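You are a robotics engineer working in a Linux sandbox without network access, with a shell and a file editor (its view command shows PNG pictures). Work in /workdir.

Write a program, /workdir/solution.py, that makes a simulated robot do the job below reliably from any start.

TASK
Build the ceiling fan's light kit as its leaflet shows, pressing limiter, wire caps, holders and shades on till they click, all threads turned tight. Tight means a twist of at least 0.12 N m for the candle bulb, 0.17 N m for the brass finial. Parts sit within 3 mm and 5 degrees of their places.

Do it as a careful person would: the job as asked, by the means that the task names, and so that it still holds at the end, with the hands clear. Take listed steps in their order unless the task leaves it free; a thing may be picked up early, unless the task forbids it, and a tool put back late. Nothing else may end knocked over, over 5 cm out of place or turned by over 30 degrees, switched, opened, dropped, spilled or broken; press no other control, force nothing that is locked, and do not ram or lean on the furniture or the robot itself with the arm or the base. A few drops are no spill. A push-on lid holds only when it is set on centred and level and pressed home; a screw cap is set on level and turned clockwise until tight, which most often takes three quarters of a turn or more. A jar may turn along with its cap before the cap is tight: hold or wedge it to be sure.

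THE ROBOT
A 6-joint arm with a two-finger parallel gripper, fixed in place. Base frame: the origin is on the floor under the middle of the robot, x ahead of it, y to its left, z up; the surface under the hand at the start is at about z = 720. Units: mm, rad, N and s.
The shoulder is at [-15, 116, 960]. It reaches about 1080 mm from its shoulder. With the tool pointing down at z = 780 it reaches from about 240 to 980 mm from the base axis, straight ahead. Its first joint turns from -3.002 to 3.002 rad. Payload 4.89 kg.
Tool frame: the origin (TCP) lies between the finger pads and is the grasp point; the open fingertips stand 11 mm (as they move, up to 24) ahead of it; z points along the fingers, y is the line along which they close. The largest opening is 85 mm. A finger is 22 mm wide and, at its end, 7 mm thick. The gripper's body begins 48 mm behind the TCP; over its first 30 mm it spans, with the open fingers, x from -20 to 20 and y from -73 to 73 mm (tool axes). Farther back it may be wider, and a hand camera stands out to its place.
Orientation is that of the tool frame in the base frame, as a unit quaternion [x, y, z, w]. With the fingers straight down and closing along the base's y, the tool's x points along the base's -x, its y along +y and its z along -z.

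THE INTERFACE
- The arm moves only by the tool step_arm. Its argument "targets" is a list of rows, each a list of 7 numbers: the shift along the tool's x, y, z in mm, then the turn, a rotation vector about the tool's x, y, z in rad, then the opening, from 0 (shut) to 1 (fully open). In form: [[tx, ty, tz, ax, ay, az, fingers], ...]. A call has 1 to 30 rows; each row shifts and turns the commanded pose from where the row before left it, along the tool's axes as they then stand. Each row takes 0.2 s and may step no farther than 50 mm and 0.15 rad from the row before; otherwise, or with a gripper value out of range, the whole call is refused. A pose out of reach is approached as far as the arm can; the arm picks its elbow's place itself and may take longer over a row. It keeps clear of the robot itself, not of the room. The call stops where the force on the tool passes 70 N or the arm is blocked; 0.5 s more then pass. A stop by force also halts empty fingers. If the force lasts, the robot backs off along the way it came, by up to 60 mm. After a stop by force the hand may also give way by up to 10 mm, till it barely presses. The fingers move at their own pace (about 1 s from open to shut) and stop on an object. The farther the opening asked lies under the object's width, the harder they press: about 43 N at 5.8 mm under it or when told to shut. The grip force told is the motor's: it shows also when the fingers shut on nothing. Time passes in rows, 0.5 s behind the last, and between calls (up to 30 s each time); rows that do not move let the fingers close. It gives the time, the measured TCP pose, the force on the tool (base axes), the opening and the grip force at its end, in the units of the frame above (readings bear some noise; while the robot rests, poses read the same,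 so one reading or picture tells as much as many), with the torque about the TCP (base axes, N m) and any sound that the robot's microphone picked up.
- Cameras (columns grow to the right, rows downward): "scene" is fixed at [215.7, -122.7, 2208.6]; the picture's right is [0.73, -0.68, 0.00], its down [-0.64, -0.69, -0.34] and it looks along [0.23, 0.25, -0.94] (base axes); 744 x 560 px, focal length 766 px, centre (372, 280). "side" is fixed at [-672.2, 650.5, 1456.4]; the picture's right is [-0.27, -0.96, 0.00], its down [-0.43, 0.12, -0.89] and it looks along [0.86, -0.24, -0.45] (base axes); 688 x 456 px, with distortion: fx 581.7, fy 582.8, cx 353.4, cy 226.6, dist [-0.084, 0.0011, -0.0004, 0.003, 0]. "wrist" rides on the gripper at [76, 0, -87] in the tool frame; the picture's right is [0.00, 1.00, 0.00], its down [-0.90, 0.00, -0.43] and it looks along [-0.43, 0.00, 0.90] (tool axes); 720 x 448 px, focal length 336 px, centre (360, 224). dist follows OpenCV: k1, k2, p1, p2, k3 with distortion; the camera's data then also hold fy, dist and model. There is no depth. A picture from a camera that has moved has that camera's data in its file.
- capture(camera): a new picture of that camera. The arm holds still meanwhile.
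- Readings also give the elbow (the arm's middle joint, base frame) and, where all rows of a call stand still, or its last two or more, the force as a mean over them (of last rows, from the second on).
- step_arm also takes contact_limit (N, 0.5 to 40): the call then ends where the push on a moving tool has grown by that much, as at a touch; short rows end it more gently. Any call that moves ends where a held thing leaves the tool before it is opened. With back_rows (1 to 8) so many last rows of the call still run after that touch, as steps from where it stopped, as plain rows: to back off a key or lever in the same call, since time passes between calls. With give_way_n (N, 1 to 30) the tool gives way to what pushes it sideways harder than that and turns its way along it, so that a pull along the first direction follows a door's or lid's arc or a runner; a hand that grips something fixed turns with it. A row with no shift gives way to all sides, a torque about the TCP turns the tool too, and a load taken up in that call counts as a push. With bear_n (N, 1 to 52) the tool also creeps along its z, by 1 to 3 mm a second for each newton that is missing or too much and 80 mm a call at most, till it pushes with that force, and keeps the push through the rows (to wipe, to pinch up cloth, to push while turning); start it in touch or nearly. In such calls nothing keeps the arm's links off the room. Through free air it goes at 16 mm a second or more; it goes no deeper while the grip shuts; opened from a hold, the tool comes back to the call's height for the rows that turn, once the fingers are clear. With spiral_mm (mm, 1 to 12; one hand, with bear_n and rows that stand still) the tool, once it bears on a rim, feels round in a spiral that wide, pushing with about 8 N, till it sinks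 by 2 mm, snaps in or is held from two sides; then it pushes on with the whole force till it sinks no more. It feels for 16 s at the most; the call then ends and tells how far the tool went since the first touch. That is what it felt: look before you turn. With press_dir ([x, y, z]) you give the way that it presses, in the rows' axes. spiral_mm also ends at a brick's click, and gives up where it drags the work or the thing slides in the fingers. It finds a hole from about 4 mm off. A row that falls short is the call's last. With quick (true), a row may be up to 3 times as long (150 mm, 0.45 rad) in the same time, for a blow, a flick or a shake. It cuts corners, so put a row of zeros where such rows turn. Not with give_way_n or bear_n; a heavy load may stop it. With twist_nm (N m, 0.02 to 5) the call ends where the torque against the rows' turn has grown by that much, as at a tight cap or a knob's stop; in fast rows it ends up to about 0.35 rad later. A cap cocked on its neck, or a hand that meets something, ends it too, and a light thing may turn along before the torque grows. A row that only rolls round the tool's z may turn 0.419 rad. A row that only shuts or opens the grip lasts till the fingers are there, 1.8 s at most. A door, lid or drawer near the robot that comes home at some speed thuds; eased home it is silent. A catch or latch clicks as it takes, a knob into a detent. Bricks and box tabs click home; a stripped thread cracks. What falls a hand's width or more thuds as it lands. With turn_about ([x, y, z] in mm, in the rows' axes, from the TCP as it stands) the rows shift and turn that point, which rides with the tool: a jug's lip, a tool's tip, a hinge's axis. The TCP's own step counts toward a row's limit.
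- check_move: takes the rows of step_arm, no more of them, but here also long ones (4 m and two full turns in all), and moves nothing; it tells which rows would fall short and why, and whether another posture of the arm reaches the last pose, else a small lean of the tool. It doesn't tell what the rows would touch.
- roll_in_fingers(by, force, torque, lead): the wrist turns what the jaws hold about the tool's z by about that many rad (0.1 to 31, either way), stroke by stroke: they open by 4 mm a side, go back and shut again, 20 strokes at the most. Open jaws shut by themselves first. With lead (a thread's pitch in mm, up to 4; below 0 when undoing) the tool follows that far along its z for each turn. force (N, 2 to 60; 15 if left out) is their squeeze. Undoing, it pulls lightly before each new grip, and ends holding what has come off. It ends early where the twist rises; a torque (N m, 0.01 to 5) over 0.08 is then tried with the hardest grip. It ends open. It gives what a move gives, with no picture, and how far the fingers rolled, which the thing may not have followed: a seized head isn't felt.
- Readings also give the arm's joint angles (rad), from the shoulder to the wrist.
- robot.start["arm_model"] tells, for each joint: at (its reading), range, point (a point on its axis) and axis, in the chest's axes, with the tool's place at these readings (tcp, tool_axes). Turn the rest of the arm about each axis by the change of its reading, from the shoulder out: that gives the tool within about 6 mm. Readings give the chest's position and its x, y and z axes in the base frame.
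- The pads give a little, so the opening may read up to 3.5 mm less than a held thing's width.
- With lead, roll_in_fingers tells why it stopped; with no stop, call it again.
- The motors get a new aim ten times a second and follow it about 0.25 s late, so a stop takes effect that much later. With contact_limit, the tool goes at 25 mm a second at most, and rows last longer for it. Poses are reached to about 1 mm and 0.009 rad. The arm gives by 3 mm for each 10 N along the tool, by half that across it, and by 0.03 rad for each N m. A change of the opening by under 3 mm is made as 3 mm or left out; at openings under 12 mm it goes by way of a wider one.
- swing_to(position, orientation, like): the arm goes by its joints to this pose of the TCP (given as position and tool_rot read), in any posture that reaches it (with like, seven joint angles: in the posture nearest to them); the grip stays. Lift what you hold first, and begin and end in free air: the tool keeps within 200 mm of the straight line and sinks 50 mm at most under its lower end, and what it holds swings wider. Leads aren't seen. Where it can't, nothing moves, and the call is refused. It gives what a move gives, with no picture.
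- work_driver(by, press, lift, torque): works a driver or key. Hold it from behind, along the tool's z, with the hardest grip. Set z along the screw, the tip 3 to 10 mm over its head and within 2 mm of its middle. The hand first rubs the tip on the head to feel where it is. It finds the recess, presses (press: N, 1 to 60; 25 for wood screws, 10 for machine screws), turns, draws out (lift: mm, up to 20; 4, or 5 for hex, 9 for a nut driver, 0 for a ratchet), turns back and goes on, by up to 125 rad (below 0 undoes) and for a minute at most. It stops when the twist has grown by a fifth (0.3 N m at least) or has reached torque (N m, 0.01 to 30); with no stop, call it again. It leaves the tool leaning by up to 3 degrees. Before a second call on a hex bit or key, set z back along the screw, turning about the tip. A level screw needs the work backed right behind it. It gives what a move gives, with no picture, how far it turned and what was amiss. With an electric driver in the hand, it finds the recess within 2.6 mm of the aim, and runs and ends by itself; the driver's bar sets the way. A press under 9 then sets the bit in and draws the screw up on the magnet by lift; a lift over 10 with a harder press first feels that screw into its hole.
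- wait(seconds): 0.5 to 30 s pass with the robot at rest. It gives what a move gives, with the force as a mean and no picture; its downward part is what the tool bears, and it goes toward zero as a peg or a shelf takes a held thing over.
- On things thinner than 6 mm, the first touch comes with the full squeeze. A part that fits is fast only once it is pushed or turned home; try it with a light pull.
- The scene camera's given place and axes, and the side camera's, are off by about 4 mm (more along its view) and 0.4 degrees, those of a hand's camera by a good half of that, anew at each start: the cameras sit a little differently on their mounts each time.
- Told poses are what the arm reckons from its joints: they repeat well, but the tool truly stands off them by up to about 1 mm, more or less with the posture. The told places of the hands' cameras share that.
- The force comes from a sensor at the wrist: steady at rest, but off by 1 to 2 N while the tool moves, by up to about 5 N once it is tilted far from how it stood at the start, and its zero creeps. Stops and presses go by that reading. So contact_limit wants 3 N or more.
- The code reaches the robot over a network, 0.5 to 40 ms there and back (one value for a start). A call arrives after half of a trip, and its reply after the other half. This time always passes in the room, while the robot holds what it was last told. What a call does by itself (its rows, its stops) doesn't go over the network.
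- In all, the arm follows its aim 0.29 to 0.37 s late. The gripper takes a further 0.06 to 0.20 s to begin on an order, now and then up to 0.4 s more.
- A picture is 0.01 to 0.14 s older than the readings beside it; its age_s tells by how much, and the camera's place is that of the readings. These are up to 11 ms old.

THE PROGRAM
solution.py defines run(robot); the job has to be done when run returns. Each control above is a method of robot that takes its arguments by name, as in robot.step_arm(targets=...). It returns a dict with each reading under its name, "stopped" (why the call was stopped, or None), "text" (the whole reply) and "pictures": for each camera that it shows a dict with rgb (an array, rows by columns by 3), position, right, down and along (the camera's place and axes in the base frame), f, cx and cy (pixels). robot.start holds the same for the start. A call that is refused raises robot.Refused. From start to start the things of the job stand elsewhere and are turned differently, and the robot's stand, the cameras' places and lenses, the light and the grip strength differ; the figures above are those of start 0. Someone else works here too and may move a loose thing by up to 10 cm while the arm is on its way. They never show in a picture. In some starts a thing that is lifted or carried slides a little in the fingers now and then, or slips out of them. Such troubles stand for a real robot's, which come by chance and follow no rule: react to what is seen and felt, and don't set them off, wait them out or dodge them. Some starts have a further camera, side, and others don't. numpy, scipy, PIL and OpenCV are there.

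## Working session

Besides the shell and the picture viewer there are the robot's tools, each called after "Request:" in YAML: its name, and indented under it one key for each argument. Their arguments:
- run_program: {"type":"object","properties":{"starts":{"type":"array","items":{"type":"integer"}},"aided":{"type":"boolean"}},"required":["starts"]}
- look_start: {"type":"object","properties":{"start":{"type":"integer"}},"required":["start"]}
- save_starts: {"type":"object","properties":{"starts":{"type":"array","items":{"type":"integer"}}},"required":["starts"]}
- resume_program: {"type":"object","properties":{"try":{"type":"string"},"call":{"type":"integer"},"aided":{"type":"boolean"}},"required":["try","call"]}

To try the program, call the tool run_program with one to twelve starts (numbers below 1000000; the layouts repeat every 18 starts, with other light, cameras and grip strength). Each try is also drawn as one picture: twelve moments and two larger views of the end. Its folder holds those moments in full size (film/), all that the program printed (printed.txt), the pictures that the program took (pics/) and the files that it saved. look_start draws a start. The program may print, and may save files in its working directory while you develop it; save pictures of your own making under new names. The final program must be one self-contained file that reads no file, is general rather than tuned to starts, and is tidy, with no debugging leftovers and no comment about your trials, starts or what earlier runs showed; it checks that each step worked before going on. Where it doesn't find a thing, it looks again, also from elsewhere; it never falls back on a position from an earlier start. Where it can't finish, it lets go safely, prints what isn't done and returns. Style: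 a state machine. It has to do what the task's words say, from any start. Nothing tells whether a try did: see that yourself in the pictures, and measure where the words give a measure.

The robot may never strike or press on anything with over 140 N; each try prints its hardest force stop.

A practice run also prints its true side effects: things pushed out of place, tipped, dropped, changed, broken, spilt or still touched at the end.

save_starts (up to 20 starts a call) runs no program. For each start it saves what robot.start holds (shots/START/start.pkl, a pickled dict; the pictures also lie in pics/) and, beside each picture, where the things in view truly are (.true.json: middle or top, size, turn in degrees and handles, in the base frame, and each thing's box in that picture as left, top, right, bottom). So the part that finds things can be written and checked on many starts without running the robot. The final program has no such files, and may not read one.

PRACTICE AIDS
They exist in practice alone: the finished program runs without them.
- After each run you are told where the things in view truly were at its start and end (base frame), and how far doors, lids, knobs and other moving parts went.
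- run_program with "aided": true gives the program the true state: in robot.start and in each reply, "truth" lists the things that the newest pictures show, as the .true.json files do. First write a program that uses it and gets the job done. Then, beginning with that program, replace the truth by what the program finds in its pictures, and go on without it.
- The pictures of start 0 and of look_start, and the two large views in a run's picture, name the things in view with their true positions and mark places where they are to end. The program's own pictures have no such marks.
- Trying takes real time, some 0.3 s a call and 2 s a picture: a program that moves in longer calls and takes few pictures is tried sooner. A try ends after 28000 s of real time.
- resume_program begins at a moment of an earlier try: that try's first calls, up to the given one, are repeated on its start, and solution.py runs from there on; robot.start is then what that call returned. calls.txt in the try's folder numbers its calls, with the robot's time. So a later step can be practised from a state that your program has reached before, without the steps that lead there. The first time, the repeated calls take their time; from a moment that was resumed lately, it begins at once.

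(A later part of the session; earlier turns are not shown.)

```bash
cd /workdir && cat src/70_job.py
```

```text
# --------------------------------------------------------------------------------------- state machine

MOST_SETBACKS, MOST_PLANS = 8, 25


@dataclass(eq=False)
class Seat:
    """One step of the leaflet: a part of this kind at this place on the fitter."""
    kind: Kind
    place: np.ndarray
    part: Thing = None
    slant: np.ndarray = field(default_factory=lambda: np.zeros(3))
    rocks: bool = False
    fixed: bool = False
    done: bool = False
    clicks: int = 0
    plans: int = 0
    misses: int = 0
    pushes: int = 0
    setbacks: int = 0

    @property
    def askew(self):
        """Whether the part has to be pushed level before it can be pressed on; that is no use if it merely rocks."""
        fixing = self.kind.fixing
        return isinstance(fixing, Snap) and fixing.rim and norm(self.slant) > 5 * DEG and not self.rocks


class Job(Operator):
    """The states of the job. Each does one step and returns the next state."""

    def __init__(self, robot):
        super().__init__(robot)
        self.seats = []
        self.seat = Seat(FITTER, np.zeros(3))
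        self.part = self.goal = self.seat_pose = None
        self.jams = 0

    def run(self):
        state = self.survey
        while state:
            try:
                state = state()
            except (Setback, self.robot.Refused) as trouble:
                print(f"{self.seat.kind.name}: {trouble}")
                self.seat.setbacks += 1
                state = self.recover if self.seat.setbacks <= MOST_SETBACKS + 3 else self.report

    # ---- finding things

    def scan(self, shift):
        """Takes pictures all over the part of the table that the arm reaches."""
        table, views = self.world.table, []
        for row, depth in enumerate((110 + shift, 370 + shift)):
            for along in np.arange(-2, 3)[::(-1) ** row] * 240 + shift:
                target = apply(table.pose, np.array([along, depth - table.half[1], 0]))
                angles = [(tilt * DEG, bearing(-target) + shift / 150) for tilt in (13, 20, 27, 34, 41, 48)]
                if self.go_to_look(target, 440, angles):
                    views.append(self.picture())
        return views

    def circle_fitter(self):
        """Takes close pictures of the fitter from all sides."""
        target, front, views = self.world.fitter.place[:3, 3] + UP * 75, bearing(-self.world.table.pose[:3, 1]), []
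        for azimuth, tilt in ((0, 40), (-70, 20), (-130, 38), (-170, 15), (130, 15), (80, 40), (0, 5)):
            angles = [(share * tilt * DEG, front + (azimuth + turn) * DEG)
                      for share in (1, 0.6) for turn in (0, 20, -20)]
            if any(self.go_to_look(target, distance, angles) for distance in (260, 300, 350)):
                views.append(self.picture())
        return views

    def survey(self):
        """Finds the fitter, calibrates the wrist camera on it, and then finds all else."""
        if self.seat.setbacks:
            self.world = World(Table(View(self.robot.capture(camera="scene")["pictures"]["scene"])))
        world, table = self.world, self.world.table
        views = self.scan(shift=40 * self.seat.setbacks % 130)
        if not views:
            raise Setback("the camera cannot be taken over the table")
        self.calibration.table_tint = table.tint(views)
        table.refine(views, self.calibration.table_tint)
        world.search((LEAFLET, FITTER), [Patches(view, table) for view in views], most_views=1)
        if world.missing(FITTER):
            raise Setback("it is not to be seen")
        close = self.circle_fitter()
        if len(close) < 4:
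            raise Setback("it cannot be seen from enough sides")
        fit = calibrate(close, FITTER.pieces, world.fitter.place)
        if fit.score < LEAST_SCORE:
            self.calibration.correction, self.calibration.zoom = np.eye(4), 1.0
            raise Setback("the pictures of it do not agree")
        table.pose[2, 3], world.things = fit.pose[2, 3], []
        world.search(SEARCH_ORDER, [Patches(view, table) for view in views + close])
        if world.missing(FITTER):
            raise Setback("it is no longer where it was seen")
        fitter = world.fitter.place
        self.seats = [Seat(kind, place) for kind in BUILD_ORDER
                      for place in sorted(kind.mount.places, key=lambda place: -norm(apply(fitter, place)[:2]))]
        return self.search

    def search(self):
        """Looks for lost things round their last places, and for what is still missing all over the table."""
        world = self.world
        for thing in [thing for thing in world.things if thing.lost]:
            self.look_round(thing)
        for shift in (0, 110):
            if any(world.missing(kind) > 0 for kind in ((FITTER, self.seat.kind) if self.seat.plans else SEARCH_ORDER)):
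                world.search_again(SEARCH_ORDER, [world.review(view) for view in self.scan(shift)])
                world.upset |= {kind for kind in SEARCH_ORDER if world.missing(kind) > 0}
        if world.fitter.lost:
            raise Setback("the fitter is not to be seen")
        world.things = [thing for thing in world.things if not thing.lost]
        if not (world.held or self.seat.part or world.all(self.seat.kind)):
            self.seat.setbacks += MOST_SETBACKS // 2
            raise Setback("it is not to be seen")
        return self.carry if world.held else self.choose

    def look_round(self, thing):
        """Looks from several sides at the place where a lost thing was last."""
        patches = []
        for turn, tilt in ((0, 13), (80, 22), (-80, 22), (0, 40), (150, 15), (-110, 35), (110, 35)):
            angles = [((tilt + more) * DEG, bearing(-thing.middle) + turn * DEG) for more in (0, 10, 20, 30)]
            if thing.lost and self.go_to_look(thing.place[:3, 3], 430, angles):
                patches.append(self.look())
                if thing.lost and self.fell_on_seat(thing, patches[-1]):
                    return
                self.world.search_again([thing.kind], patches)

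    def fell_on_seat(self, thing, patch):
        """Tells whether a part that slipped out of the fingers has fallen onto its seat; if so, it is left there."""
        seat, fitter = self.seat, self.world.fitter
        if thing is not self.dropped or thing.kind is not seat.kind or seat.part or fitter.lost:
            return False
        fit, screens = self.fit_on_seat(patch.view, Thing(seat.kind, frame()))
        if fit.score < SURE_SCORE or not self.on_seat(fit) \
                or patch.share(seat.kind.colour, placed(seat.kind.pieces, fit.pose), screens) < LEAST_SHARE:
            return False
        seat.part, seat.fixed = Thing(seat.kind, frame()), not seat.kind.fixing
        self.note_part(fit)
        fitter.parts.append(seat.part)
        self.world.things.remove(thing)
        return True

    # ---- moving parts

    def choose(self):
        """Decides on the next step, and on the part and the grasp for it."""
        if all(seat.done for seat in self.seats):
            return self.inspect
        self.seat = seat = next(seat for seat in self.seats if not seat.done)
        if seat.plans >= MOST_PLANS:
            return self.give_up
        if not seat.plans:
            seat.clicks = self.arm.clicks
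        seat.plans += 1
        if seat.part and not self.world.fitter.lost:
            if seat.fixed:
                return self.check
            return self.screw if isinstance(seat.kind.fixing, Thread) else self.level if seat.askew else self.snap
        if any(thing.lost for thing in self.world.things) or not self.world.all(seat.kind):
            return self.search
        self.part, self.grasp, self.goal = next_move(self.world, self.arm.aim, seat.kind, seat.place)
        return self.fetch

    def fetch(self):
        """Comes down to the part in two stages, looking at it before each, and takes it."""
        part, grasp, rest = self.part, self.grasp, self.part.rest
        planned = self.planner().pick_pose(part, grasp)
        lead_in = -planned[:3, 2] * LEAD_IN
        self.travel(self.planner().hover(shifted(planned, lead_in)))
        for close in (False, True):
            if close:
                self.arm.grip(grasp.opening)
                self.creep(shifted(self.planner().pick_pose(part, grasp), lead_in))
            self.look(part)
            tool = self.planner().pick_pose(part, grasp)
            change = difference(planned, tool)
            if part.lost or part.rest is not rest or norm(change[:3]) > 12 or norm(change[3:]) > 0.3 \
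                    or self.planner(part).room_to_take(tool, grasp, part.kind) < -1:
                self.withdraw()
                return self.choose
        if grasp.push is not None:
            self.push_out(part, grasp)
            return self.choose
        self.take(part, grasp)
        self.jams = 0
        return self.carry

    def carry(self):
        """Brings the part over its seat, and on down to just above it."""
        seat = self.seat
        self.seat_pose = self.planner().seating(seat.kind, self.grasp, seat.place) if self.goal == "seat" else None
        if self.seat_pose is None:
            return self.park
        planned = self.over_seat()
        self.travel(self.planner().hover(planned, self.load))
        self.look_at_fitter()
        self.check_way_to_seat(planned)
        self.travel(self.planner().hover(self.over_seat(), self.load))
        self.creep(self.over_seat())
        return self.insert

    def over_seat(self):
        """The pose of the tool with the part just clear over its seat."""
        return shifted(self.world.fitter.place @ self.seat_pose @ self.grasp.tool, UP * self.seat.kind.mount.clear)

    def check_way_to_seat(self, planned):
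        kind, over, rise = self.seat.kind, self.over_seat(), UP * self.seat.kind.mount.clear
        if norm(difference(planned, over)[:3]) > 25 \
                or self.planner().access(shifted(over, -rise), self.grasp, kind, rise) < -2:
            raise Setback("the way to the seat is not as planned")

    def park(self):
        """Puts the part down at a free place."""
        part, handy = self.world.held, self.goal != "aside"
        parking = self.planner().parking(part, self.grasp, handy) or self.planner().parking(part, self.grasp, False)
        if not parking:
            raise Setback("there is no place to put the part down")
        new, turn = parking
        self.travel(self.planner().hover(shifted(new.pose @ turn @ self.grasp.tool, UP * LIFT), self.load))
        self.look()
        tool = new.pose @ turn @ self.grasp.tool
        if self.planner().access(tool, self.grasp, part.kind) < -2 \
                or distances(self.planner().pieces, apply(new.pose, part.kind.outline), 10).min() < 8:
            raise Setback("the place to put the part down is no longer free")
        self.creep(shifted(tool, UP * 12))
        if self.feel(shifted(tool, -UP * 2)) > 9:
            raise Setback("the part met something on its way down")
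        self.world.things.append(new.settled())
        self.release()
        return self.choose

    def insert(self):
        """Lines the part up with its seat by sight, and lowers it until it rests there."""
        seat, mount, fitter = self.seat, self.seat.kind.mount, self.world.fitter
        for _ in range(3):
            planned = self.arm.aim
            self.look_at_fitter()
            self.check_way_to_seat(planned)
            change = difference(planned, self.over_seat())
            self.run_through(between(planned, self.over_seat(), 5, 0.05))
            if norm(change[:3]) < 1.5 and norm(change[3:]) < 0.03:
                break
        at_rest = shifted(self.over_seat(), -UP * mount.clear)
        if not self.lower(at_rest, mount):
            self.jams += 1
            self.goal = "seat" if self.jams < 3 else "handy"
            raise Setback("it does not go into its seat")
        if isinstance(seat.kind.fixing, Snap) and seat.kind.fixing.held:
            clicked = self.press(seat.clicks, at_rest[2, 3] - (mount.rest - mount.home) - 3)
            if not clicked and seat.kind is LIMITER and LIMITER in self.world.upset:
                return self.turn_over
        seat.part, seat.fixed = Thing(seat.kind, self.seat_pose), not seat.kind.fixing or self.arm.clicks > seat.clicks
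        fitter.parts.append(seat.part)
        self.release()
        return self.choose

    def turn_over(self):
        """Takes a limiter that has tumbled and does not click to be upside down, and out of its seat again."""
        part = self.world.held
        part.rest, self.goal = LIMITER.falls[-1], "handy"
        self.grasp = self.taken = Grasp(inverse(part.rest) @ self.grasp.tool, self.grasp.width)
        self.withdraw()
        return self.park

    # ---- fastening

    def come_over(self, point, opening, closed, spare=0.0):
        """Brings the upright hand over the part on its seat. Returns the pose that puts the fingertips at this point,
        which is given from the part's foot along the fitter's axes."""
        def tool():
            return fitter.place @ shifted(on_part, seat.part.place[:3, 3])

        seat, fitter = self.seat, self.world.fitter
        tips = apply(fitter.place, seat.part.place[:3, 3] + point)
        planned = self.planner(seat.part).from_above(tips, opening, closed, spare)
        on_part = shifted(inverse(fitter.place) @ planned, -seat.part.place[:3, 3])
        if seat.misses:
            self.look_from_aside()
            self.find_part()
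            self.travel(self.planner().hover(planned))
            self.look_at_fitter()
        else:
            self.travel(self.planner().hover(planned))
            self.find_part()
        if norm(difference(planned, tool())[:2]) > 15:
            raise Setback("the fitter is not where it was")
        top = max(seat.kind.height + 30 * norm(seat.slant), seat.kind.mount.entry - seat.part.place[2, 3])
        above = UP * (top - point[2] + 12)
        self.arm.grip(opening)
        self.creep(shifted(tool(), above))
        self.look_at_fitter()
        self.arm.go(shifted(tool(), above))
        return tool()

    def fit_on_seat(self, view, part):
        """The best fit of the part on its seat, and the pieces that may hide it there."""
        def best_fit(tilts):
            guesses = [fitter.place @ frame(seat.place + UP * z, spin(tilt) @ part.place[:3, :3])
                       for z in np.arange(mount.home, mount.rest + mount.binds, 3.5) for tilt in tilts]
            return max((fit_pose([view], seat.kind.pieces, guess, ON_SEAT, screens) for guess in guesses), key=score_of)

        seat, fitter, mount = self.seat, self.world.fitter, self.seat.kind.mount
        screens = self.world.screens(fitter) + fitter.without(part).pieces
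        fit, may_hang = best_fit([np.zeros(3)]), seat.kind is HOLDER and not seat.fixed
        if may_hang or fit.score < (LEAST_SCORE if seat.fixed else SURE_SCORE):
            askew = best_fit([heading(turn) * tilt * DEG for turn in all_round(8) for tilt in (8, 16)])
            fit = askew if askew.score > fit.score + (0 if may_hang else 0.1) else fit
        return fit, screens

    def on_seat(self, fit):
        foot = apply(inverse(self.world.fitter.place), fit.pose[:3, 3])
        return fit.score > LEAST_SCORE and fit.count >= 12 and norm((foot - self.seat.place)[:2]) < 4

    def note_part(self, fit):
        """Notes how high the part stands on its seat, and how it leans. Returns its pose on the fitter."""
        seat, pose = self.seat, inverse(self.world.fitter.place) @ fit.pose
        seat.part.place = frame(seat.place + UP * pose[2, 3], seat.part.place[:3, :3])
        seat.slant, seat.misses = pose[:3, 2] * (1, 1, 0), 0
        return pose

    def find_part(self):
        """Makes sure that the part is on its seat. Returns its pose on the fitter."""
        seat = self.seat
        fit = self.fit_on_seat(self.look_at_fitter().view, seat.part)[0]
        if self.on_seat(fit):
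            return self.note_part(fit)
        if fit.count < 12:
            raise Setback("its seat is hidden")
        seat.misses += 1
        if seat.misses < 3:
            raise Setback("it is not to be seen on its seat")
        self.world.fitter.parts.remove(seat.part)
        seat.part, seat.slant, seat.misses = None, np.zeros(3), 0
        raise Setback("it is not on its seat")

    def look_from_aside(self):
        """Takes the camera to where it sees the part on its seat at a slant, each time from another side."""
        target = apply(self.world.fitter.place, self.seat.part.middle)
        azimuth = bearing(-target) + ((self.seat.setbacks + 1) % 3 - 1) * 55 * DEG
        self.go_to_look(target, 280, [(tilt * DEG, azimuth) for tilt in (38, 28, 18, 8)])

    def snap(self):
        """Presses the part on with the fingertips until it clicks."""
        seat, snap = self.seat, self.seat.kind.fixing
        tool = self.come_over(unit(seat.place) * snap.aside + UP * snap.top, snap.opening, snap.opening)
        if seat.askew:
            self.withdraw()
            return self.choose
        seat.rocks = False
        if self.feel(shifted(tool, -UP * 5)) > 10 + seat.kind.height - snap.top:
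            raise Setback("it stands too high to be pressed on")
        seat.fixed = self.press(seat.clicks, tool[2, 3] - (seat.part.place[2, 3] - seat.kind.mount.home) - 14)
        self.leave(UP * LIFT * 1.4)
        if not seat.fixed:
            raise Setback("it did not click")
        return self.check

    def level(self):
        """Pushes down the high side of a part that hangs askew."""
        seat, rim, slant, foot = self.seat, self.seat.kind.fixing.rim, self.seat.slant, self.seat.part.place[2, 3]
        tool = self.come_over(UP * seat.kind.height - unit(slant) * rim, 0, 0)
        if seat.askew and slant @ seat.slant > 0:
            self.feel(tool)
            height, push = self.arm.pose[2, 3], min(1.5 * rim * norm(seat.slant) + 2.5 * seat.pushes, 17)
            self.move(between(self.arm.aim, shifted(self.arm.pose, -UP * push), 2), rest=3)
            self.ease_off()
            seat.pushes = seat.pushes + 1 if self.arm.pose[2, 3] > height - 2 else 0
        self.leave(UP * LIFT)
        seat.fixed = self.arm.clicks > seat.clicks
        self.arm.grip(FULL_OPENING)
        seat.rocks = self.find_part()[2, 3] > foot - 2
        return self.choose

    def screw(self):
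        """Screws the part on and turns it tight."""
        kind, thread = self.seat.kind, self.seat.kind.fixing
        tool = self.come_over(UP * thread.tips, kind.grip.width + PLAY + 3, kind.grip.width, spare=2.0)
        if self.feel(tool, step=2.5) > 3:
            raise Setback("the fingers met something on their way round it")
        travel = kind.mount.rest - kind.mount.home
        self.seat.fixed = self.run_in(thread, travel / thread.pitch + 2.5) and self.tighten(thread)
        self.arm.grip(kind.grip.width + PLAY + 3)
        self.leave(UP * LIFT)
        if not self.seat.fixed:
            raise Setback("it is not tight")
        return self.check

    def check(self):
        """Looks whether the part sits at its place."""
        seat = self.seat
        home = seat.place + UP * seat.kind.mount.home
        target = apply(self.world.fitter.place, seat.part.middle)
        if seat.setbacks or norm((self.arm.pose[:3, 3] - target)[:2]) > 40:
            self.look_from_aside()
        self.arm.grip(FULL_OPENING)
        pose = self.find_part()
        if norm(pose[:3, 3] - home) > 3.5 or angle_between(pose[:3, 2], UP) > 5 * DEG:
            seat.fixed = not (seat.kind.fixing and seat.setbacks)
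            raise Setback("it does not seem to sit at its place")
        seat.part.place, seat.done = frame(home, seat.part.place[:3, :3]), True
        return self.choose

    # ---- trouble and the end

    def withdraw(self):
        """Backs off to where the hand can travel."""
        if self.planner().rise_needed(self.arm.aim, self.load) > 0:
            self.leave(UP * LIFT * 2 if self.world.held else -self.arm.aim[:3, 2] * LEAD_IN)

    def recover(self):
        if self.part in self.world.things:
            self.part.failed, self.part = self.part.failed + (self.grasp.tool,), None
        self.withdraw()
        if self.seat.setbacks > MOST_SETBACKS:
            return self.give_up
        if not self.seats:
            return self.survey
        if self.world.held:
            return self.search if self.world.fitter.lost else self.carry
        return self.choose

    def give_up(self):
        if self.world.held:
            self.goal = "aside"
            self.park()
        return self.report

    def inspect(self):
        """Leaves the hand clear above the finished kit."""
        target = self.world.fitter.place[:3, 3] + UP * 120
        self.go_to_look(target, 380, [(tilt * DEG, bearing(-target)) for tilt in (25, 13)])
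        self.look(self.world.fitter)
        return self.report

    def report(self):
        undone = [seat.kind.name for seat in self.seats if not seat.done] if self.seats else ["all of the kit"]
        print("Not done: " + ", ".join(undone) if undone else "The light kit is built.")


def run(robot):
    Job(robot).run()
```

```bash
cd /workdir && cat src/60_operator.py; (python3 dev/t9.py "" $(seq 0 17) > /tmp/t9.out 2>&1; python3 dev/t55.py 0 40 > /tmp/t55.out 2>&1; python3 dev/t76.py 0 16 > /tmp/t76.out 2>&1) > /dev/null 2>&1 &
```

```text
# -------------------------------------------------------------------------------------------- operator

GRIPPED = (0.3, 0.3, 0.3, 0.008, 0.005, 0.015)
SLID = (0.3, 0.5, 3, 0.03, 0.005, 0.015)
SWUNG = (1, 0.3, 3, 0.01, 0.04, 0.03)
PINCHED = (3, 1.5, 3, 0.06, 0.08, 0.05)
ON_SEAT = (0.5, 0.5, 2, 0.03, 0.03, 0.1)
PRESS_FORCES = (24, 32, 39, 45, 50)
SEAT_SEARCH = ((0, 0), (2.6, 0), (-2.6, 0), (5.2, 0), (-5.2, 0), (0, 1.8), (0, -1.8))


class Operator:
    """Looks, moves, and handles parts; every move is checked, and raises a Setback if it did not work."""

    def __init__(self, robot):
        self.robot, self.arm, self.calibration = robot, Arm(robot), Calibration()
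        self.calibration.note(self.arm.pose, robot.start["pictures"]["wrist"])
        self.world = World(Table(View(robot.start["pictures"]["scene"])))
        self.grasp = self.taken = self.dropped = None

    def planner(self, *without):
        return Planner(self.world, self.arm.aim, *without)

    @property
    def load(self):
        return self.grasp.load(self.world.held.kind) if self.world.held else ()

    # ---- looking

    def picture(self):
        picture = self.robot.capture(camera="wrist")["pictures"]["wrist"]
        self.calibration.note(self.arm.pose, picture)
        view = View(picture, self.calibration, self.arm.opening)
        if self.world.held:
            self.measure_grasp(view)
            view.hand += placed(self.world.held.kind.pieces, view.tool @ inverse(self.grasp.tool))
        return view

    def look(self, wanted=None):
        return self.world.review(self.picture(), wanted)

    def look_at_fitter(self):
        patch = self.look(self.world.fitter)
        if self.world.fitter.lost:
            raise Setback("the fitter is not where it was")
        return patch

    def measure_grasp(self, view):
        """Finds how the part sits between the fingers: as it was taken, unless the picture shows that it has slid.
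        The camera cannot tell whether a part that it sees from the side has swung."""
        part, tool = self.world.held, view.tool
        pieces = placed(part.kind.pieces, inverse(self.taken.tool))
        down = unit(-tool[2, :3] * (1, 0, 1))
        along = tool[:3, :3] @ axes(down, np.cross(EY, down))
        pads = placed(finger_model(self.arm.opening - 2.5), tool)
        pinched = self.taken.width < 8
        firm, loose = (PINCHED, PINCHED) if pinched else (GRIPPED, SWUNG if part.upright else SLID)
        still = fit_pose([view], pieces, tool, firm, pads, (3, 2, 1.5, 1.5), along)
        starts = [tool @ frame(down * slide, spin(EY * swing))
                  for slide in (range(0, 17, 2) if pinched else (0, 4, 8))
                  for swing in ((0, -0.15, 0.15) if part.upright else (0,))]
        slid = max((fit_pose([view], pieces, start, loose, pads, along=along) for start in starts), key=score_of)
        points = self.taken.load(part.kind)
        pixels = norm(view.project(apply(slid.pose, points)) - view.project(apply(tool, points))).mean()
        moved = pixels > (2.4 if part.kind in (LIMITER, CAP) else 4)
        needed = max(still.score + 0.15, LEAST_SCORE if slid.count > 100 else 0.45)
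        best = slid if moved and slid.score > needed and slid.count > 20 else still
        if best.score > LEAST_SCORE:
            self.grasp = replace(self.taken, tool=self.taken.tool @ inverse(best.pose) @ tool)
        if best is slid:
            self.taken = self.grasp

    def go_to_look(self, target, distance, angles):
        """Takes the camera to where it sees the target; tells whether it can get to such a place."""
        tool = self.planner().lookout(target, distance, angles, self.calibration.mount, self.load)
        return tool is not None and self.try_travel(tool)

    # ---- moving

    def move(self, poses, rest=0, **options):
        """Follows the poses, and tells whether they were cut short by a touch."""
        stopped = self.arm.follow(poses, rest, **options)
        if self.world.held:
            if stopped:
                self.arm.follow([], rest=3)
            if self.arm.opening < max(self.grasp.width - 6, 1):
                self.give_up_load()
                raise Setback("the part slipped out of the fingers")
        return bool(stopped)

    def give_up_load(self):
        part = self.dropped = self.world.held
        self.world.held = None
        part.place, part.floor, part.lost = self.world.table.level(self.arm.pose), 0.0, True
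        self.world.things.append(part)
        self.world.upset.add(part.kind)

    def run_through(self, poses, rest=1):
        def astray():
            return norm(difference(self.arm.pose, poses[-1])[:3]) > 4

        stopped = poses and self.move(poses, rest)
        if poses and not stopped and astray():
            stopped = self.move(between(self.arm.aim, poses[-1], 10), rest=3)
        if poses and (stopped or astray()):
            raise Setback("the arm did not get where it was sent")

    def try_travel(self, goal):
        """Goes to the goal over all that is in the way; tells whether there is a path to it."""
        if not self.world.held:
            self.arm.width = FULL_OPENING
        path = self.planner().path(goal, self.grasp.width if self.world.held else FULL_OPENING, self.load)
        self.run_through(path)
        return path is not None

    def travel(self, goal):
        if not self.try_travel(goal):
            raise Setback("no free path was found")

    def creep(self, goal):
        """Goes straight to the goal, feeling for anything in the way."""
        if self.move(between(self.arm.aim, goal, 10, 0.05), rest=1, contact_limit=6):
            raise Setback("something is in the way of the hand")

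    def feel(self, goal, step=1.5):
        """Goes slowly towards the goal until it touches. Returns how far short of it the tool stays."""
        way = unit(goal[:3, 3] - self.arm.aim[:3, 3])
        slow = shifted(goal, -way * min(14, norm(difference(self.arm.aim, goal)[:3])))
        self.move(between(self.arm.aim, slow, 3) + between(slow, goal, step), contact_limit=4)
        return way @ (goal[:3, 3] - self.arm.pose[:3, 3])

    def leave(self, step):
        """Goes by this step, and on up to where the hand can travel."""
        poses = self.planner().way_out(self.arm.aim, step, self.load)
        if self.move(poses, rest=1):
            self.run_through(self.planner().way_out(self.arm.aim, step / 4, self.load))

    def bear_down(self, force):
        """Pushes down with this force. Returns the pose that the tool comes to."""
        down = -self.arm.pose[2, :3]
        self.move([], rest=5, bear_n=force, press_dir=[float(value) for value in down])
        self.arm.aim = shifted(self.arm.pose, -UP * force * (0.15 + 0.15 * down[2] ** 2))
        return self.arm.pose

    def ease_off(self):
        """Stays where the tool is, but without pushing."""
        self.move(between(self.arm.aim, self.arm.pose, 5))

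    # ---- handling

    def close_in(self, part, grasp):
        """Goes from just before the grasp to the grasp. Returns the pose that it aimed at."""
        tool = self.planner().pick_pose(part, grasp)
        self.arm.go(shifted(tool, -tool[:3, 2] * LEAD_IN))
        if self.feel(tool, step=2.5) > 3.5:
            raise Setback(f"the fingers met something over the {part.kind.name}")
        if self.arm.reading["stopped"]:
            self.arm.go(shifted(self.arm.aim, UP * 1.2))
        return tool

    def push_out(self, part, grasp):
        """Pushes the part with the shut fingers, and backs out the same way."""
        tool = self.close_in(part, grasp)
        start, step = self.arm.aim, tool[:3, :3] @ grasp.push
        self.move(between(start, shifted(start, step), 2), contact_limit=20 if part.kind is FITTER else 4)
        part.place, part.lost = shifted(part.place, step), True
        self.arm.go(start)
        self.leave(-tool[:3, 2] * LEAD_IN)

    def take(self, part, grasp):
        """Grips the part and lifts it."""
        tool = self.close_in(part, grasp)
        self.arm.grip(0)
        if not grasp.width - 4.5 < self.arm.opening < grasp.width + 3:
            self.arm.grip(grasp.opening)
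            raise Setback(f"the fingers did not close on the {part.kind.name}")
        miss = difference(np.eye(4), inverse(tool) @ self.arm.pose) * (1, 0, 1, 0, 1, 0)
        self.grasp = self.taken = replace(grasp, tool=grasp.tool @ nudged(np.eye(4), miss), tight=False)
        self.world.things.remove(part)
        self.world.held = part
        step = self.planner().first_step(tool, grasp, part.kind)
        self.leave(UP * LIFT if step is None else step)

    def sink(self, at_rest, mount):
        """Lowers the part until it is borne. Returns how far over this pose the tool then is."""
        for _ in range(3):
            height = self.feel(shifted(at_rest, -UP * 7)) - 7
            if not mount.binds <= height < mount.entry - mount.rest + 4:
                break
            sunk = height - (self.bear_down(11)[2, 3] - at_rest[2, 3])
            self.ease_off()
            if sunk < 2.5:
                return height - sunk
        return height

    def lower(self, at_rest, mount):
        """Lowers the part into its seat, to this pose of the tool. Where it meets the rim, it is lifted and tried a
        little to the side. Tells whether it went in."""
        across, depth, rim = at_rest[:3, 1], mount.entry - mount.rest, 0.0
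        for x, y in (shift for shift in SEAT_SEARCH if norm(shift) < mount.feels):
            goal = shifted(at_rest, np.cross(across, UP) * x + across * y)
            if x or y:
                self.run_through([shifted(self.arm.aim, UP * 4), shifted(goal, UP * (depth + 4))])
            height = self.sink(goal, mount)
            if height < max(mount.binds, rim - 0.85 * depth):
                return height > -5
            if abs(height - depth) > 4:
                break
            rim = max(rim, height)
        return False

    def release(self):
        self.world.held = None
        self.arm.grip(self.grasp.opening)
        self.leave(-self.arm.aim[:3, 2] * self.grasp.back_off)

    def press(self, clicks, lowest):
        """Pushes down harder and harder until there have been more than so many clicks, but not on below this height
        of the tool. Tells whether there were."""
        for force in PRESS_FORCES:
            if self.arm.clicks <= clicks and self.arm.pose[2, 3] > lowest:
                self.bear_down(force)
        self.ease_off()
        return self.arm.clicks > clicks

    def run_in(self, thread, turns):
        """Screws the part between the fingers on until it bears, and tells whether it did within so many turns."""
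        left, rolled = 2 * np.pi * turns, np.inf
        while min(left, rolled) > 0.5:
            reading = self.robot.roll_in_fingers(by=min(left, 4 * np.pi), force=15, torque=0.08, lead=thread.pitch)
            self.arm.take(reading, True)
            self.arm.width = self.arm.opening
            if "twist" in (reading["stopped"] or ""):
                return True
            rolled = abs(reading["fingers rolled"])
            left -= rolled
        return False

    def tighten(self, thread):
        """Turns on in small steps until the twist is well over what is asked, and tells whether it got there. The hand
        bears down meanwhile, so that the fitter does not turn along."""
        zero, twists = self.robot.wait(seconds=0.5)["wrist_torque"][2], [0.0]
        self.arm.grip(0)
        self.bear_down(15)
        for _ in range(22):
            self.move([self.arm.aim @ yawed(0.03)])
            twists.append((self.arm.reading["wrist_torque"][2] - zero) / thread.torque)
            if min(twists[-2:]) > 1.45 or min(twists[-5:]) > 1.25 or sum(twist > 1 for twist in twists) > 11:
                break
        self.ease_off()
        return sorted(twists)[-2] > 1.15
```

```bash
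cd /workdir && cat src/50_planner.py
```

```text
# --------------------------------------------------------------------------------------------- planner

AMPLE = 6.0
PLAY, TIGHT_PLAY = 11.0, 5.0
BITE, MOST_LEAN = 9.0, 60 * DEG
LEAD_IN, LIFT = 35.0, 25.0
MOVED_BY, SHOVE = 100.0, 32.0
DETOURS = ((0, 0), (0, 60), (0, -60), (60, 30), (60, 120), (60, -120), (140, 80), (140, 200), (230, 200))


@dataclass(eq=False)
class Grasp:
    """The pose of the tool in the frame of a part, and the part's width between the pads. A tight grasp makes do with
    little room. With a push, which is a step along the tool's axes, the shut fingers only push the part. Having let go,
    the hand backs off so far."""
    tool: np.ndarray
    width: float
    cost: float = 0.0
    tight: bool = False
    push: np.ndarray = None
    back_off: float = LEAD_IN

    @property
    def opening(self):
        return self.width and self.width + (TIGHT_PLAY if self.tight else PLAY)

    def load(self, kind):
        """Points all over the part, in the tool frame."""
        return apply(inverse(self.tool), kind.outline)


def pointing_down(azimuth, lean=0.0, roll=0.0):
    """The tool with its camera towards the azimuth, leaning so that the camera rises, and rolled sideways."""
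    return spin(heading(azimuth) * roll) @ axes(-UP, heading(azimuth)) @ spin(EY * lean)


def rim_grasps():
    """Pinches of a shade's wall, one finger inside and one outside."""
    for azimuth, side in itertools.product(all_round(24), (-1, 1)):
        rotation = pointing_down(azimuth - side * np.pi / 2, roll=-side * 24 * DEG)
        tips = heading(azimuth) * 39 + UP * SHADE.grip.place
        yield Grasp(frame(tips - rotation[:, 2] * tip_ahead(SHADE.grip.width), rotation), SHADE.grip.width)


def toppling_grasps():
    """Pinches of the wall of a cover that lies mouth up, so slanted that it can be turned past its tipping point."""
    for turn, side in itertools.product(all_round(24), (-1, 1)):
        rotation = spin(EX * side * 10 * DEG) @ TOPPLING[:3, :3].T @ pointing_down(0, 70 * DEG)
        tool = frame((5, side * 43.5, 10) - rotation @ (11, 0, tip_ahead(5)), rotation)
        yield Grasp(yawed(turn) @ tool, 5, back_off=75)


def lowest_corner(tool, width):
    """The height of the lowest corner of the fingertips, as they open round a part of this width."""
    return tool[2] @ (0, 0, tip_ahead(width), 1) - np.abs(tool[2, :2]) @ (11, (width + PLAY) / 2 + 7)


def tool_round(rest, width, place, rotation, bite=BITE, aside=0.0):
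    """The tool round this place on the axis of a part in this rest."""
    return frame(apply(rest, UP * place) + rotation @ (aside, 0, bite - tip_ahead(width)), rotation)


def grasp_at(thing, width, place, rotation, cost, bite=BITE, aside=0.0):
    """The grasp round this place on the part's axis, raised as far as the table asks; None if that loses the part."""
    tool = tool_round(thing.rest, width, place, rotation, bite, aside)
    rise = max(thing.kind.grip.floor - lowest_corner(tool, width), 0)
    across, _, deep = (aside, 0, bite) + rise * rotation[2]
    if abs(rotation[2, 1]) > 0.01 and rise > bite - 3.5 or (aside or bite < BITE) and (abs(across) > 9 or deep < 2):
        return None
    return Grasp(inverse(thing.rest) @ shifted(tool, UP * rise), width, cost)


def final_grasps(thing):
    """Ways to take a part at which it can go to its seat."""
    grip = thing.kind.grip
    if thing.kind is SHADE:
        return list(rim_grasps())
    if thing.upright:
        return [grasp_at(thing, grip.width, grip.place, pointing_down(azimuth), 0) for azimuth in thing.kind.turns]
    return [grasp_at(thing, grip.width, grip.place, pointing_down(np.pi, lean * DEG), rank)
            for rank, lean in enumerate(grip.leans)]


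def clears(pieces, tool, width):
    """Whether the open hand can come to this pose, and leave it, without touching the part that it is to hold."""
    near = shifted(tool, -tool[:3, 2] * LEAD_IN)
    poses = between(near, tool, 18) + [shifted(near, UP * rise) for rise in (0, 30, 60)]
    points = np.concatenate([apply(pose, hand_skin(round(width + PLAY))[0]) for pose in poses])
    return distances(pieces, points, 2).min() >= 2


def turning_grasps(thing, rests):
    """Ways to take a fallen part so that it can be put down in one of these rests, of which the first is the best."""
    def off_table(tool, width):
        return shifted(tool, UP * max(2 - lowest_corner(tool, width), 0))

    holds, leans = thing.kind.grip.holds, np.arange(-48, 57, 8) * DEG
    if thing.kind is COVER and not thing.upright:
        yield from toppling_grasps()
    elif thing.kind in (COVER, SHADE):
        yield from final_grasps(Thing(thing.kind, thing.place))
    for (rank, rest), (width, place, angle), way, lean in itertools.product(enumerate(rests), holds, (0, 180), leans):
        put = off_table(tool_round(rest, width, place, pointing_down((angle + way) * DEG, lean)), width)
        for turn in thing.kind.turns:
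            pick = thing.rest @ yawed(turn) @ inverse(rest) @ put
            if abs(pick[2, 1]) < 0.01 and pick[2, 2] < -np.cos(MOST_LEAN) \
                    and clears(thing.model, pick, width) and clears(placed(thing.kind.pieces, rest), put, width):
                cost = 14 * rank + 4 * (pick[2, 0] ** 2 + put[2, 0] ** 2 - pick[2, 0]) + abs(place - holds[0][1])
                yield Grasp(inverse(thing.rest) @ off_table(pick, width), width, cost)


def landings(thing, grasp):
    """The rests in which a part so grasped can be put down, the best first, each with the turn about its axis."""
    for rest in (TOPPLING,) if thing.kind is COVER and not thing.upright else thing.better_rests:
        turn = min(map(yawed, thing.kind.turns), key=lambda turn: (rest @ turn @ grasp.tool)[2, 2])
        tool = rest @ turn @ grasp.tool
        if rest is TOPPLING or tool[2, 2] < -np.cos(MOST_LEAN + 0.1) and lowest_corner(tool, grasp.width) > 0 \
                and clears(placed(thing.kind.pieces, rest), tool, grasp.width):
            yield rest, turn
    yield thing.rest, np.eye(4)


def shifting_grasps(thing, bite=BITE, aside=0.0):
    """Ways to take a part so as to put it down elsewhere."""
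    grip, leans = thing.kind.grip, np.array([0, 14, -14, 27, -27, 39, 50]) * DEG
    if thing.better_rests:
        return list(turning_grasps(thing, thing.better_rests + (thing.rest,)))
    if thing.kind is SHADE:
        return list(rim_grasps())
    if not thing.kind.round:
        widths = 2 * thing.kind.pieces[0].shape.half
        ways = [(widths[1 - k % 2], grip.place, azimuth + skew * DEG, 0, abs(skew))
                for k, azimuth in enumerate(all_round(4)) for skew in (0, 12, -12)]
    elif thing.upright:
        ways = [(grip.width, grip.place, azimuth, 0, 0) for azimuth in all_round(24)]
    else:
        ways = [(width, place, azimuth, roll * DEG, 1.5 * rank) for rank, (width, place, angle) in enumerate(grip.holds)
                for azimuth in all_round(2) + angle * DEG for roll in ([0] if angle else np.arange(-42, 43, 10.5))]
    grasps = [grasp_at(thing, width, place, pointing_down(azimuth, lean, roll),
                       cost + 7 * abs(lean) + 12 * abs(roll), bite, aside)
              for width, place, azimuth, roll, cost in ways for lean in leans]
    return [grasp for grasp in grasps if grasp]


def tight_grasps(thing):
    """Ways to take a part that is hemmed in: also with the edges or the very tips of the pads."""
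    if thing.kind is SHADE:
        return []
    return [replace(grasp, cost=(grasp.cost + abs(aside) + BITE - bite) / 3, tight=True)
            for bite in (BITE, 3.5) for aside in (0, 7, -7) for grasp in shifting_grasps(thing, bite, aside)]


def pokes(thing):
    """Poses of the shut fingers with their lowest edge at about the middle of a part."""
    middle = apply(thing.rest, thing.kind.middle)
    for azimuth, lean, ahead, aside, low in itertools.product(
            all_round(24), (0, 25, 45, 58, 68), (3, -3), (0, 5, -5), (2.5, 1.3 * middle[2])):
        rotation = pointing_down(azimuth, lean * DEG)
        edge = middle * (1, 1, 0) + heading(azimuth) * ahead + rotation[:, 1] * aside + UP * low
        tool = frame(edge - rotation @ (-11 * bool(lean), 0, tip_ahead(0)), rotation)
        yield Grasp(inverse(thing.rest) @ tool, 0, lean / 30 + (abs(aside) - ahead) / 4 + low / 5, True)


def push_through(thing, poke, step):
    """The push that passes this pose and moves the part by this step, which is given in the frame of the part."""
    way, backs = unit(step) @ poke.tool[:3, :3], np.arange(0, 80, 2)
    points = apply(inverse(poke.tool), skin(thing.kind.pieces, thing.kind.height / 6)) + backs[:, None, None] * way
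    back = backs[(distances(finger_model(0), points.reshape(-1, 3), 1) >= 1).reshape(len(backs), -1).all(1).argmax()]
    return replace(poke, tool=poke.tool @ frame(-way * back), push=way * (norm(step) + 2))


class Planner:
    """Finds poses and paths at which the hand and the arm keep clear of the things as they are now known."""

    def __init__(self, world, start, *without):
        self.world, self.table, self.start = world, world.table, start
        self.joints = solve_arm([start])[0][0]
        self.pieces = [piece for thing in world.things if thing not in without
                       for piece in thing.without(*without).pieces]
        self.zones = [] if world.all(LEAFLET) else [(self.table.pose[:2, 3], np.inf, self.table.height + 275)]
        for thing in world.things:
            if thing.kind is not LEAFLET:
                box = np.concatenate([corners(piece) for piece in thing.pieces])
                radius = norm(box[:, :2] - thing.place[:2, 3]).max()
                self.zones.append((thing.place[:2, 3], radius + MOVED_BY, box[:, 2].max() + 15))

    def room(self, tools, opening, load=(), tight=False):
        """By how much the hand, its load and the arm keep more than their margins at these poses, up to AMPLE."""
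        tools = np.asarray(tools)
        _, possible, balls, radii = solve_arm(tools)
        if not possible.all():
            return -np.inf
        hand, margins = hand_skin(round(opening))
        grounded = np.concatenate([hand[:, 2] > tip_ahead(opening) - 25, np.ones(len(load)), np.zeros(len(radii))])
        margins = np.concatenate([margins * (0.4 if tight else 1), np.full(len(load), 4.0), radii + 12])
        body = np.concatenate([hand, np.reshape(load, (-1, 3))])
        points = np.concatenate([body @ tools[:, :3, :3].transpose(0, 2, 1) + tools[:, None, :3, 3], balls], 1)
        x, y, z = np.moveaxis(apply(inverse(self.table.pose), points), 2, 0)
        bounds = np.minimum.reduce([self.table.half[0] + 30 - np.abs(x), self.table.half[1] - y, z + 50 * grounded])
        gaps = distances(self.pieces, points.reshape(-1, 3), np.minimum(bounds, margins + AMPLE).ravel())
        return (gaps.reshape(bounds.shape) - margins).min()

    def rise_needed(self, tool, load=()):
        """How far the hand and its load must rise to pass over all things, even over one moved meanwhile."""
        points = apply(tool, np.concatenate([hand_skin(FULL_OPENING)[0][::3], np.reshape(load, (-1, 3))]))
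        heights = np.full(len(points), self.table.height + 50)
        for centre, radius, top in self.zones:
            heights[(norm(points[:, :2] - centre) < radius) & (heights < top)] = top
        return (heights - points[:, 2]).max()

    def hover(self, tool, load=()):
        """The pose over this one from which the hand can travel."""
        for pull in (0, 20, -20, 45, -45, 80):
            pose = shifted(tool, -pull * outward(tool))
            pose = shifted(pose, UP * max(self.rise_needed(pose, load) + 3, 15))
            if solve_arm([pose])[1][0]:
                break
        return pose

    def way_out(self, tool, step, load=()):
        """From the tool's pose by this step, and on up to where the hand can travel."""
        near = shifted(tool, step)
        return between(tool, near, 12) + between(near, self.hover(near, load), 25)

    def access(self, tool, grasp, kind, step=UP * LIFT):
        """The room for the hand to take or leave a part here: empty it goes along its fingers, loaded by this step."""
        room = self.room([tool], grasp.opening, (), grasp.tight)
        if room >= 0:
            empty = self.way_out(tool, -tool[:3, 2] * grasp.back_off)
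            room = min(room, self.room(empty, grasp.opening, (), grasp.tight))
        if room >= 0:
            room = min(room, self.room(self.way_out(tool, step, grasp.load(kind)), grasp.width, (), grasp.tight))
        return room

    def first_step(self, tool, grasp, kind):
        """How a part so taken gets out into the open: straight up, or first back from under something; or None."""
        load, back = grasp.load(kind), -unit(tool[:3, 2] * (1, 1, 0))
        showing = load[distances(self.pieces, apply(tool, load), 0) > -1.5]
        for step in (UP * LIFT, back * 30 + UP * 5, back * 60 + UP * 5):
            points = np.concatenate([apply(pose, showing) for pose in self.way_out(tool, step, load)])
            if distances(self.pieces, points, 0).min() >= -1.5:
                return step
        return None

    def room_to_take(self, tool, grasp, kind):
        """The room for the hand to take a part at this pose, or to push it."""
        if self.room([tool], grasp.opening, (), grasp.tight) < -2:
            return -np.inf
        if grasp.push is not None:
            poses = between(tool, tool @ frame(grasp.push), 8) + self.way_out(tool, -tool[:3, 2] * LEAD_IN)
            return self.room([tool] + poses, grasp.opening, (), grasp.tight)
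        step = self.first_step(tool, grasp, kind)
        return -np.inf if step is None else self.access(tool, grasp, kind, step)

    def effort(self, tools):
        """How awkward each pose is for the arm: far from its present joint angles or near to their limits."""
        joints, possible, _, _ = solve_arm(tools)
        slack = np.minimum(joints - JOINT_LOW, JOINT_HIGH - joints)
        effort = 0.4 * np.abs(joints - self.joints)[:, 3:].sum(1) + 8 * np.maximum(0.3 - slack, 0).sum(1)
        return np.where(possible, effort, np.inf)

    @staticmethod
    def ranked(costs, room_of, most=1, least_room=0.0):
        """The indices of those options that have room, the best first; room is looked at only as far as needed."""
        merits = {}
        for index in np.argsort(costs, kind="stable"):
            if costs[index] == np.inf or sum(merit >= AMPLE - costs[index] for merit in merits.values()) >= most:
                break
            room = room_of(index)
            if room >= least_room:
                merits[index] = room - costs[index]
        return sorted(merits, key=merits.get, reverse=True)[:most]

    def pick_pose(self, thing, grasp):
        return self.table.level(thing.place, thing.floor) @ thing.rest @ grasp.tool

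    def picks(self, thing, options, most, least_room=0.0):
        """The best of these grasps at which the thing can be taken; those like one that failed are the last choice."""
        if not options:
            return []
        tools = [self.pick_pose(thing, grasp) for grasp in options]
        costs = self.effort(tools) + [grasp.cost for grasp in options]
        for failed in thing.failed:
            costs += [6 * np.exp(-(norm(difference(failed, grasp.tool)[3:]) / 0.4) ** 2) for grasp in options]
        best = self.ranked(costs, lambda k: self.room_to_take(tools[k], options[k], thing.kind), most, least_room)
        return [options[k] for k in best]

    def seating(self, kind, grasp, place):
        """The best pose, in the fitter's frame, in which a part so grasped can come to rest on its seat, or None.
        The camera is to face the hub."""
        fitter = self.world.fitter.place
        poses = [yawed(turn, place + UP * kind.mount.rest) for turn in kind.turns]
        tools = np.array([fitter @ pose @ grasp.tool for pose in poses])
        costs = self.effort(tools) - 1.5 * tools[:, :3, 0] @ unit(fitter[:3, :3] @ place)
        best = self.ranked(costs, lambda k: self.access(tools[k], grasp, kind, UP * kind.mount.clear))
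        return poses[best[0]] if best else None

    def direct(self, thing, place, least_room):
        """A grasp at which the thing can go straight to its seat, or None."""
        grasps = [] if thing.better_rests else self.picks(thing, final_grasps(thing), 4, least_room)
        return next((grasp for grasp in grasps if self.seating(thing.kind, grasp, place) is not None), None)

    def free_places(self, point, distance):
        """Places on the table with room all round, within easy reach and about so far from this point."""
        spots = self.table.grid(30).reshape(-1, 3)
        reach = norm(spots[:, :2] - SHOULDER[:2])
        spots = spots[(self.table.inset(spots) > 65) & (reach > 400) & (reach < 850)]
        gaps = np.min([distances(self.pieces, spots + UP * z, 110) for z in (10, 60, 100)], 0)
        merits = np.where(gaps > 50, gaps - 0.12 * np.abs(norm(spots - point) - distance), -np.inf)
        for _ in range(40):
            spot = spots[merits.argmax()]
            if merits.max() > -np.inf:
                yield spot
            merits[norm(spots - spot) < 55] = -np.inf

    def parking(self, thing, grasp, handy):
        """The thing where it can be put down at this grasp, and its turn about its axis there; or None. A handy place
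        is one from which it can be taken to its seat; any other is to be well away from where it is."""
        def room_for(trial, tool):
            room = self.access(tool, grasp, thing.kind)
            if distances(self.pieces, apply(trial.pose, thing.kind.outline), 20).min() < 19:
                return -np.inf
            if room < 0 or not handy:
                return room
            trial = trial.settled()
            onward = turning_grasps(trial, trial.better_rests) if trial.better_rests else final_grasps(trial)[:2]
            return room if self.picks(trial, list(onward), 1, 4) else -np.inf

        spots = list(self.free_places(thing.middle, 0 if handy else 350))
        for (rest, turn), spot in itertools.product(list(landings(thing, grasp))[:1 if handy else None], spots):
            trials = [Thing(thing.kind, yawed(yaw, spot), rest) for yaw in all_round(48 if rest is TOPPLING else 16)]
            tools = [trial.pose @ turn @ grasp.tool for trial in trials]
            best = self.ranked(self.effort(tools), lambda k: room_for(trials[k], tools[k]), least_room=3)
            if best:
                return trials[best[0]], turn
        return None

    def shifting(self, thing, handy, options=shifting_grasps):
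        """A grasp at which the thing can go to a better place, or None."""
        return next((grasp for grasp in self.picks(thing, options(thing), 3)
                     if self.parking(thing, replace(grasp, tight=False), handy)), None)

    def pushing(self, thing):
        """A way to push the thing out to where it has more room, if possible not off its floor; or None."""
        def openness(step):
            way = np.concatenate([outline + step * share for share in np.linspace(0.2, 1, 7)])
            if distances(self.pieces, way, 0).min() < -0.5 or self.table.inset(way).min() < 15:
                return -np.inf
            return distances(self.pieces, thing.middle + step + np.outer((10, 35, 60), UP), 60).mean()

        outline = skin(thing.pieces, thing.kind.height / 6) + UP * 2.5
        steps = [heading(turn) * length for turn in all_round(16) for length in (10, 22, 45)]
        steps = [step for step in steps if openness(step) > openness(np.zeros(3)) + 3]
        steps.sort(key=lambda step: (not self.world.bears(shifted(thing.place, 1.2 * step), thing.floor),
                                     -openness(step)))
        ways = [poke for poke in pokes(thing) if self.room([self.pick_pose(thing, poke)], 0, (), True) >= 0]
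        ways = ways[::len(ways) // 60 + 1]
        options = ([push_through(thing, poke, step @ thing.pose[:3, :3]) for poke in ways] for step in steps)
        return next((grasp for pushes in options for grasp in self.picks(thing, pushes, 1)), None)

    def freeing(self, thing):
        """A tight grasp or a push for a thing that is hemmed in, or None."""
        return self.shifting(thing, False, tight_grasps) or self.pushing(thing)

    def shoving(self, thing):
        """A push on the fitter's foot that takes it off a thing which lies under it, or None."""
        fitter = self.world.fitter
        rest = Planner(self.world, self.start, fitter)
        for options, turn, lean in itertools.product((shifting_grasps, tight_grasps), all_round(16), (10, 35)):
            rotation, step = pointing_down(turn, lean * DEG), fitter.place[:3, :3] @ heading(turn) * SHOVE
            edge = UP * 3 - heading(turn) * (FOOT_RADIUS + 28)
            grasp = Grasp(frame(edge - rotation @ (-11, 0, tip_ahead(0)), rotation), 0,
                          push=heading(turn) @ rotation * (SHOVE + 8))
            tool, outline = self.pick_pose(fitter, grasp), skin(fitter.pieces, 8) + step
            if self.room(self.way_out(tool, -tool[:3, 2] * LEAD_IN), 0) >= 0 and rest.picks(fitter, [grasp], 1) \
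                    and distances(rest.pieces, outline, 4).min() >= 4 \
                    and self.table.inset(fitter.middle + step) > FOOT_RADIUS \
                    and self.shifting(replace(thing, place=shifted(thing.place, -step)), False, options):
                return grasp
        return None

    def from_above(self, point, opening, closed, spare=0.0):
        """The best upright pose with the fingertips at this point once they have closed, and this much of the
        wrist's roll to spare either way."""
        tools = [frame(point + UP * tip_ahead(closed), pointing_down(azimuth)) for azimuth in all_round(24)]
        rolls = solve_arm(tools)[0][:, 5]
        facing = np.array(tools)[:, :3, 0] @ unit((point - self.world.fitter.place[:3, 3]) * (1, 1, 0))
        costs = np.where(np.abs(rolls) < JOINT_HIGH[5] - spare, self.effort(tools) - facing, np.inf)
        room_of = functools.cache(lambda k: self.room([tools[k]] + self.way_out(tools[k], UP * LIFT), opening))
        best = self.ranked(costs, room_of) or self.ranked(costs, room_of, least_room=-2.5)
        if not best:
            raise Setback("there is no room for the hand")
        return tools[best[0]]

    def lookout(self, target, distance, angles, mount, load):
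        """The first free pose from which the camera sees the target at one of these angles (tilt, azimuth)."""
        for tilt, azimuth in angles:
            ray = -UP * np.cos(tilt) - heading(azimuth) * np.sin(tilt)
            camera = frame(target - ray * distance, axes(ray, np.cross(heading(azimuth), UP)) @ spin(-EX * 12 * DEG))
            tool = camera @ inverse(mount)
            if self.rise_needed(tool, load) < 0 and self.room([tool], FULL_OPENING, load) >= AMPLE - 0.1:
                return tool
        return None

    def path(self, goal, opening, load=()):
        """Poses from the start to the goal: evenly in the joints, and lifted over all that is in the way; or None."""
        change = solve_arm([goal])[0][0] - self.joints
        count = int(max(np.abs(change).max() / 0.08, norm(difference(self.start, goal)[:3]) / 25)) + 2
        shares = np.arange(1, count + 1) / count
        arc = [tool_at(self.joints + change * share) for share in shares]
        bump = np.minimum(np.minimum(shares, 1 - shares) * 4, 1)
        for lift, pull in DETOURS:
            poses = [shifted(pose, (UP * lift - outward(pose) * pull) * share) for pose, share in zip(arc, bump)]
            rises = ndimage.maximum_filter1d([max(self.rise_needed(pose, load), 0) for pose in poses], 5)
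            poses = [shifted(pose, (UP - outward(pose) * np.sign(pull) / 2) * rise)
                     for pose, rise in zip([self.start] + poses, [rises[0], *rises])]
            keys = [self.start] + poses + [goal]
            poses = [pose for a, b in zip(keys, keys[1:]) if norm(difference(a, b)) > 1e-3
                     for pose in between(a, b, 35)]
            if self.room(poses[1:] or [goal], opening, load) >= 0:
                return poses
        return None


def next_move(world, start, kind, place):
    """What to take next so that a part of this kind gets to this place on the fitter: the thing, the grasp, and where
    it goes ("seat", a "handy" place, or "aside" as it is in the way)."""
    parts = sorted((thing for thing in world.all(kind) if not thing.lost),
                   key=lambda thing: norm(thing.middle - world.fitter.middle))
    for strict, goal in itertools.product((True, False), ("seat", "handy")):
        for part in parts:
            planner = Planner(world, start, part)
            grasp = planner.direct(part, place, 2.5 * strict) if goal == "seat" else planner.shifting(part, strict)
            if grasp:
                return part, grasp, goal
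    for hemmed_in, part, count in itertools.product((False, True), parts, range(5)):
        others = [thing for thing in world.things if thing.kind.grip and thing is not part and not thing.lost]
        others = sorted(others, key=lambda thing: norm(thing.middle - part.middle))[:count]
        planner = Planner(world, start, part, *others)
        grasp = planner.freeing(part) if hemmed_in else planner.shifting(part, False)
        if grasp and not others:
            return part, grasp, "handy"
        for other in reversed(others) if grasp else ():
            grasp = Planner(world, start, other).shifting(other, False)
            if grasp:
                return other, grasp, "aside"
    for part in parts:
        grasp = not part.floor and Planner(world, start, part).shoving(part)
        if grasp:
            return world.fitter, grasp, "aside"
    raise Setback(f"no {kind.name} can be taken")
```

```bash
cd /workdir && for i in $(seq 1 56); do pgrep -f "dev/t(9|55|76).py" >/dev/null || break; sleep 10; done; tail -20 /tmp/t9.out | cut -c1-160; tail -5 /tmp/t55.out | cut -c1-160; tail -5 /tmp/t76.out | cut -c1-160
```

```text
0 8 h- cap  cap(6,1) h- cap  cap(6,1) h-bulb h-bulb
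1 8 h-iter  cap(6,1)  cap(6,1) h-nial h-lder bulb(3,1) h-bulb
2 7  cap(6,1) h- cap  cap(6,1) h-bulb
3 8 h- cap  cap(6,1) h- cap  cap(6,1) h-bulb h-bulb
4 6 h- cap  cap(6,1) h- cap  cap(6,1) h-bulb
5 7 h- cap  cap(6,1) h- cap  cap(6,1) h-bulb
6 8 h-iter  cap(6,1) h- cap  cap(6,1) h-nial h-bulb h-bulb
7 7  cap(6,1)  cap(6,1) h-bulb h-bulb h-bulb
8 7  cap(3,1) h- cap  cap(6,1) h-bulb h-bulb
9 11 h-iter h- cap  cap(6,1) h- cap  cap(6,1) h-nial h-bulb h-bulb h-bulb h-bulb
11 9 h- cap  cap(6,1) h- cap  cap(6,1) h-nial h-bulb h-bulb h-bulb
12 8 h- cap  cap(6,1) h- cap  cap(6,1) h-over h-nial h-lder h-bulb
13 10 h-iter h- cap  cap(6,1) h- cap  cap(6,1) h-bulb h-bulb
14 9 h-iter  cap(6,1)  cap(6,1) h-nial h-lder h-bulb h-bulb h-bulb
15 8  cap(6,1) h- cap  cap(6,1) h-over h-bulb h-bulb
16 9 h- cap  cap(6,1) h- cap  cap(6,1) h-nial h-bulb h-bulb h-bulb
17 9 h- cap  cap(6,1) h- cap  cap(6,1) h-over h-nial h-lder
35 cover 12 s push SETBACK
36 cover 10 s [h over 143>51 w5 lean -36>70] SETBACK
37 cover 12 s [h over 180>51 w5 lean -60>70] SETBACK
38 finial 2 s [h nial 114>114 w34 lean 0>0] [h nial 114>90 w24 lean 24>0] seat
39 finial 16 s [h nial 180>90 w24 lean 50>-40] seat
11 cover 0 s [h over 180>51 w5 lean -60>70] seat
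12 cover 1 s [h over 143>51 w5 lean -36>70] seat
13 cover 1 s [h over 143>51 w5 lean -28>70] seat
14 cover 0 s [h over 143>51 w5 lean -23>70] seat
15 cover 1 s [h over 180>51 w5 lean -60>70] seat
```

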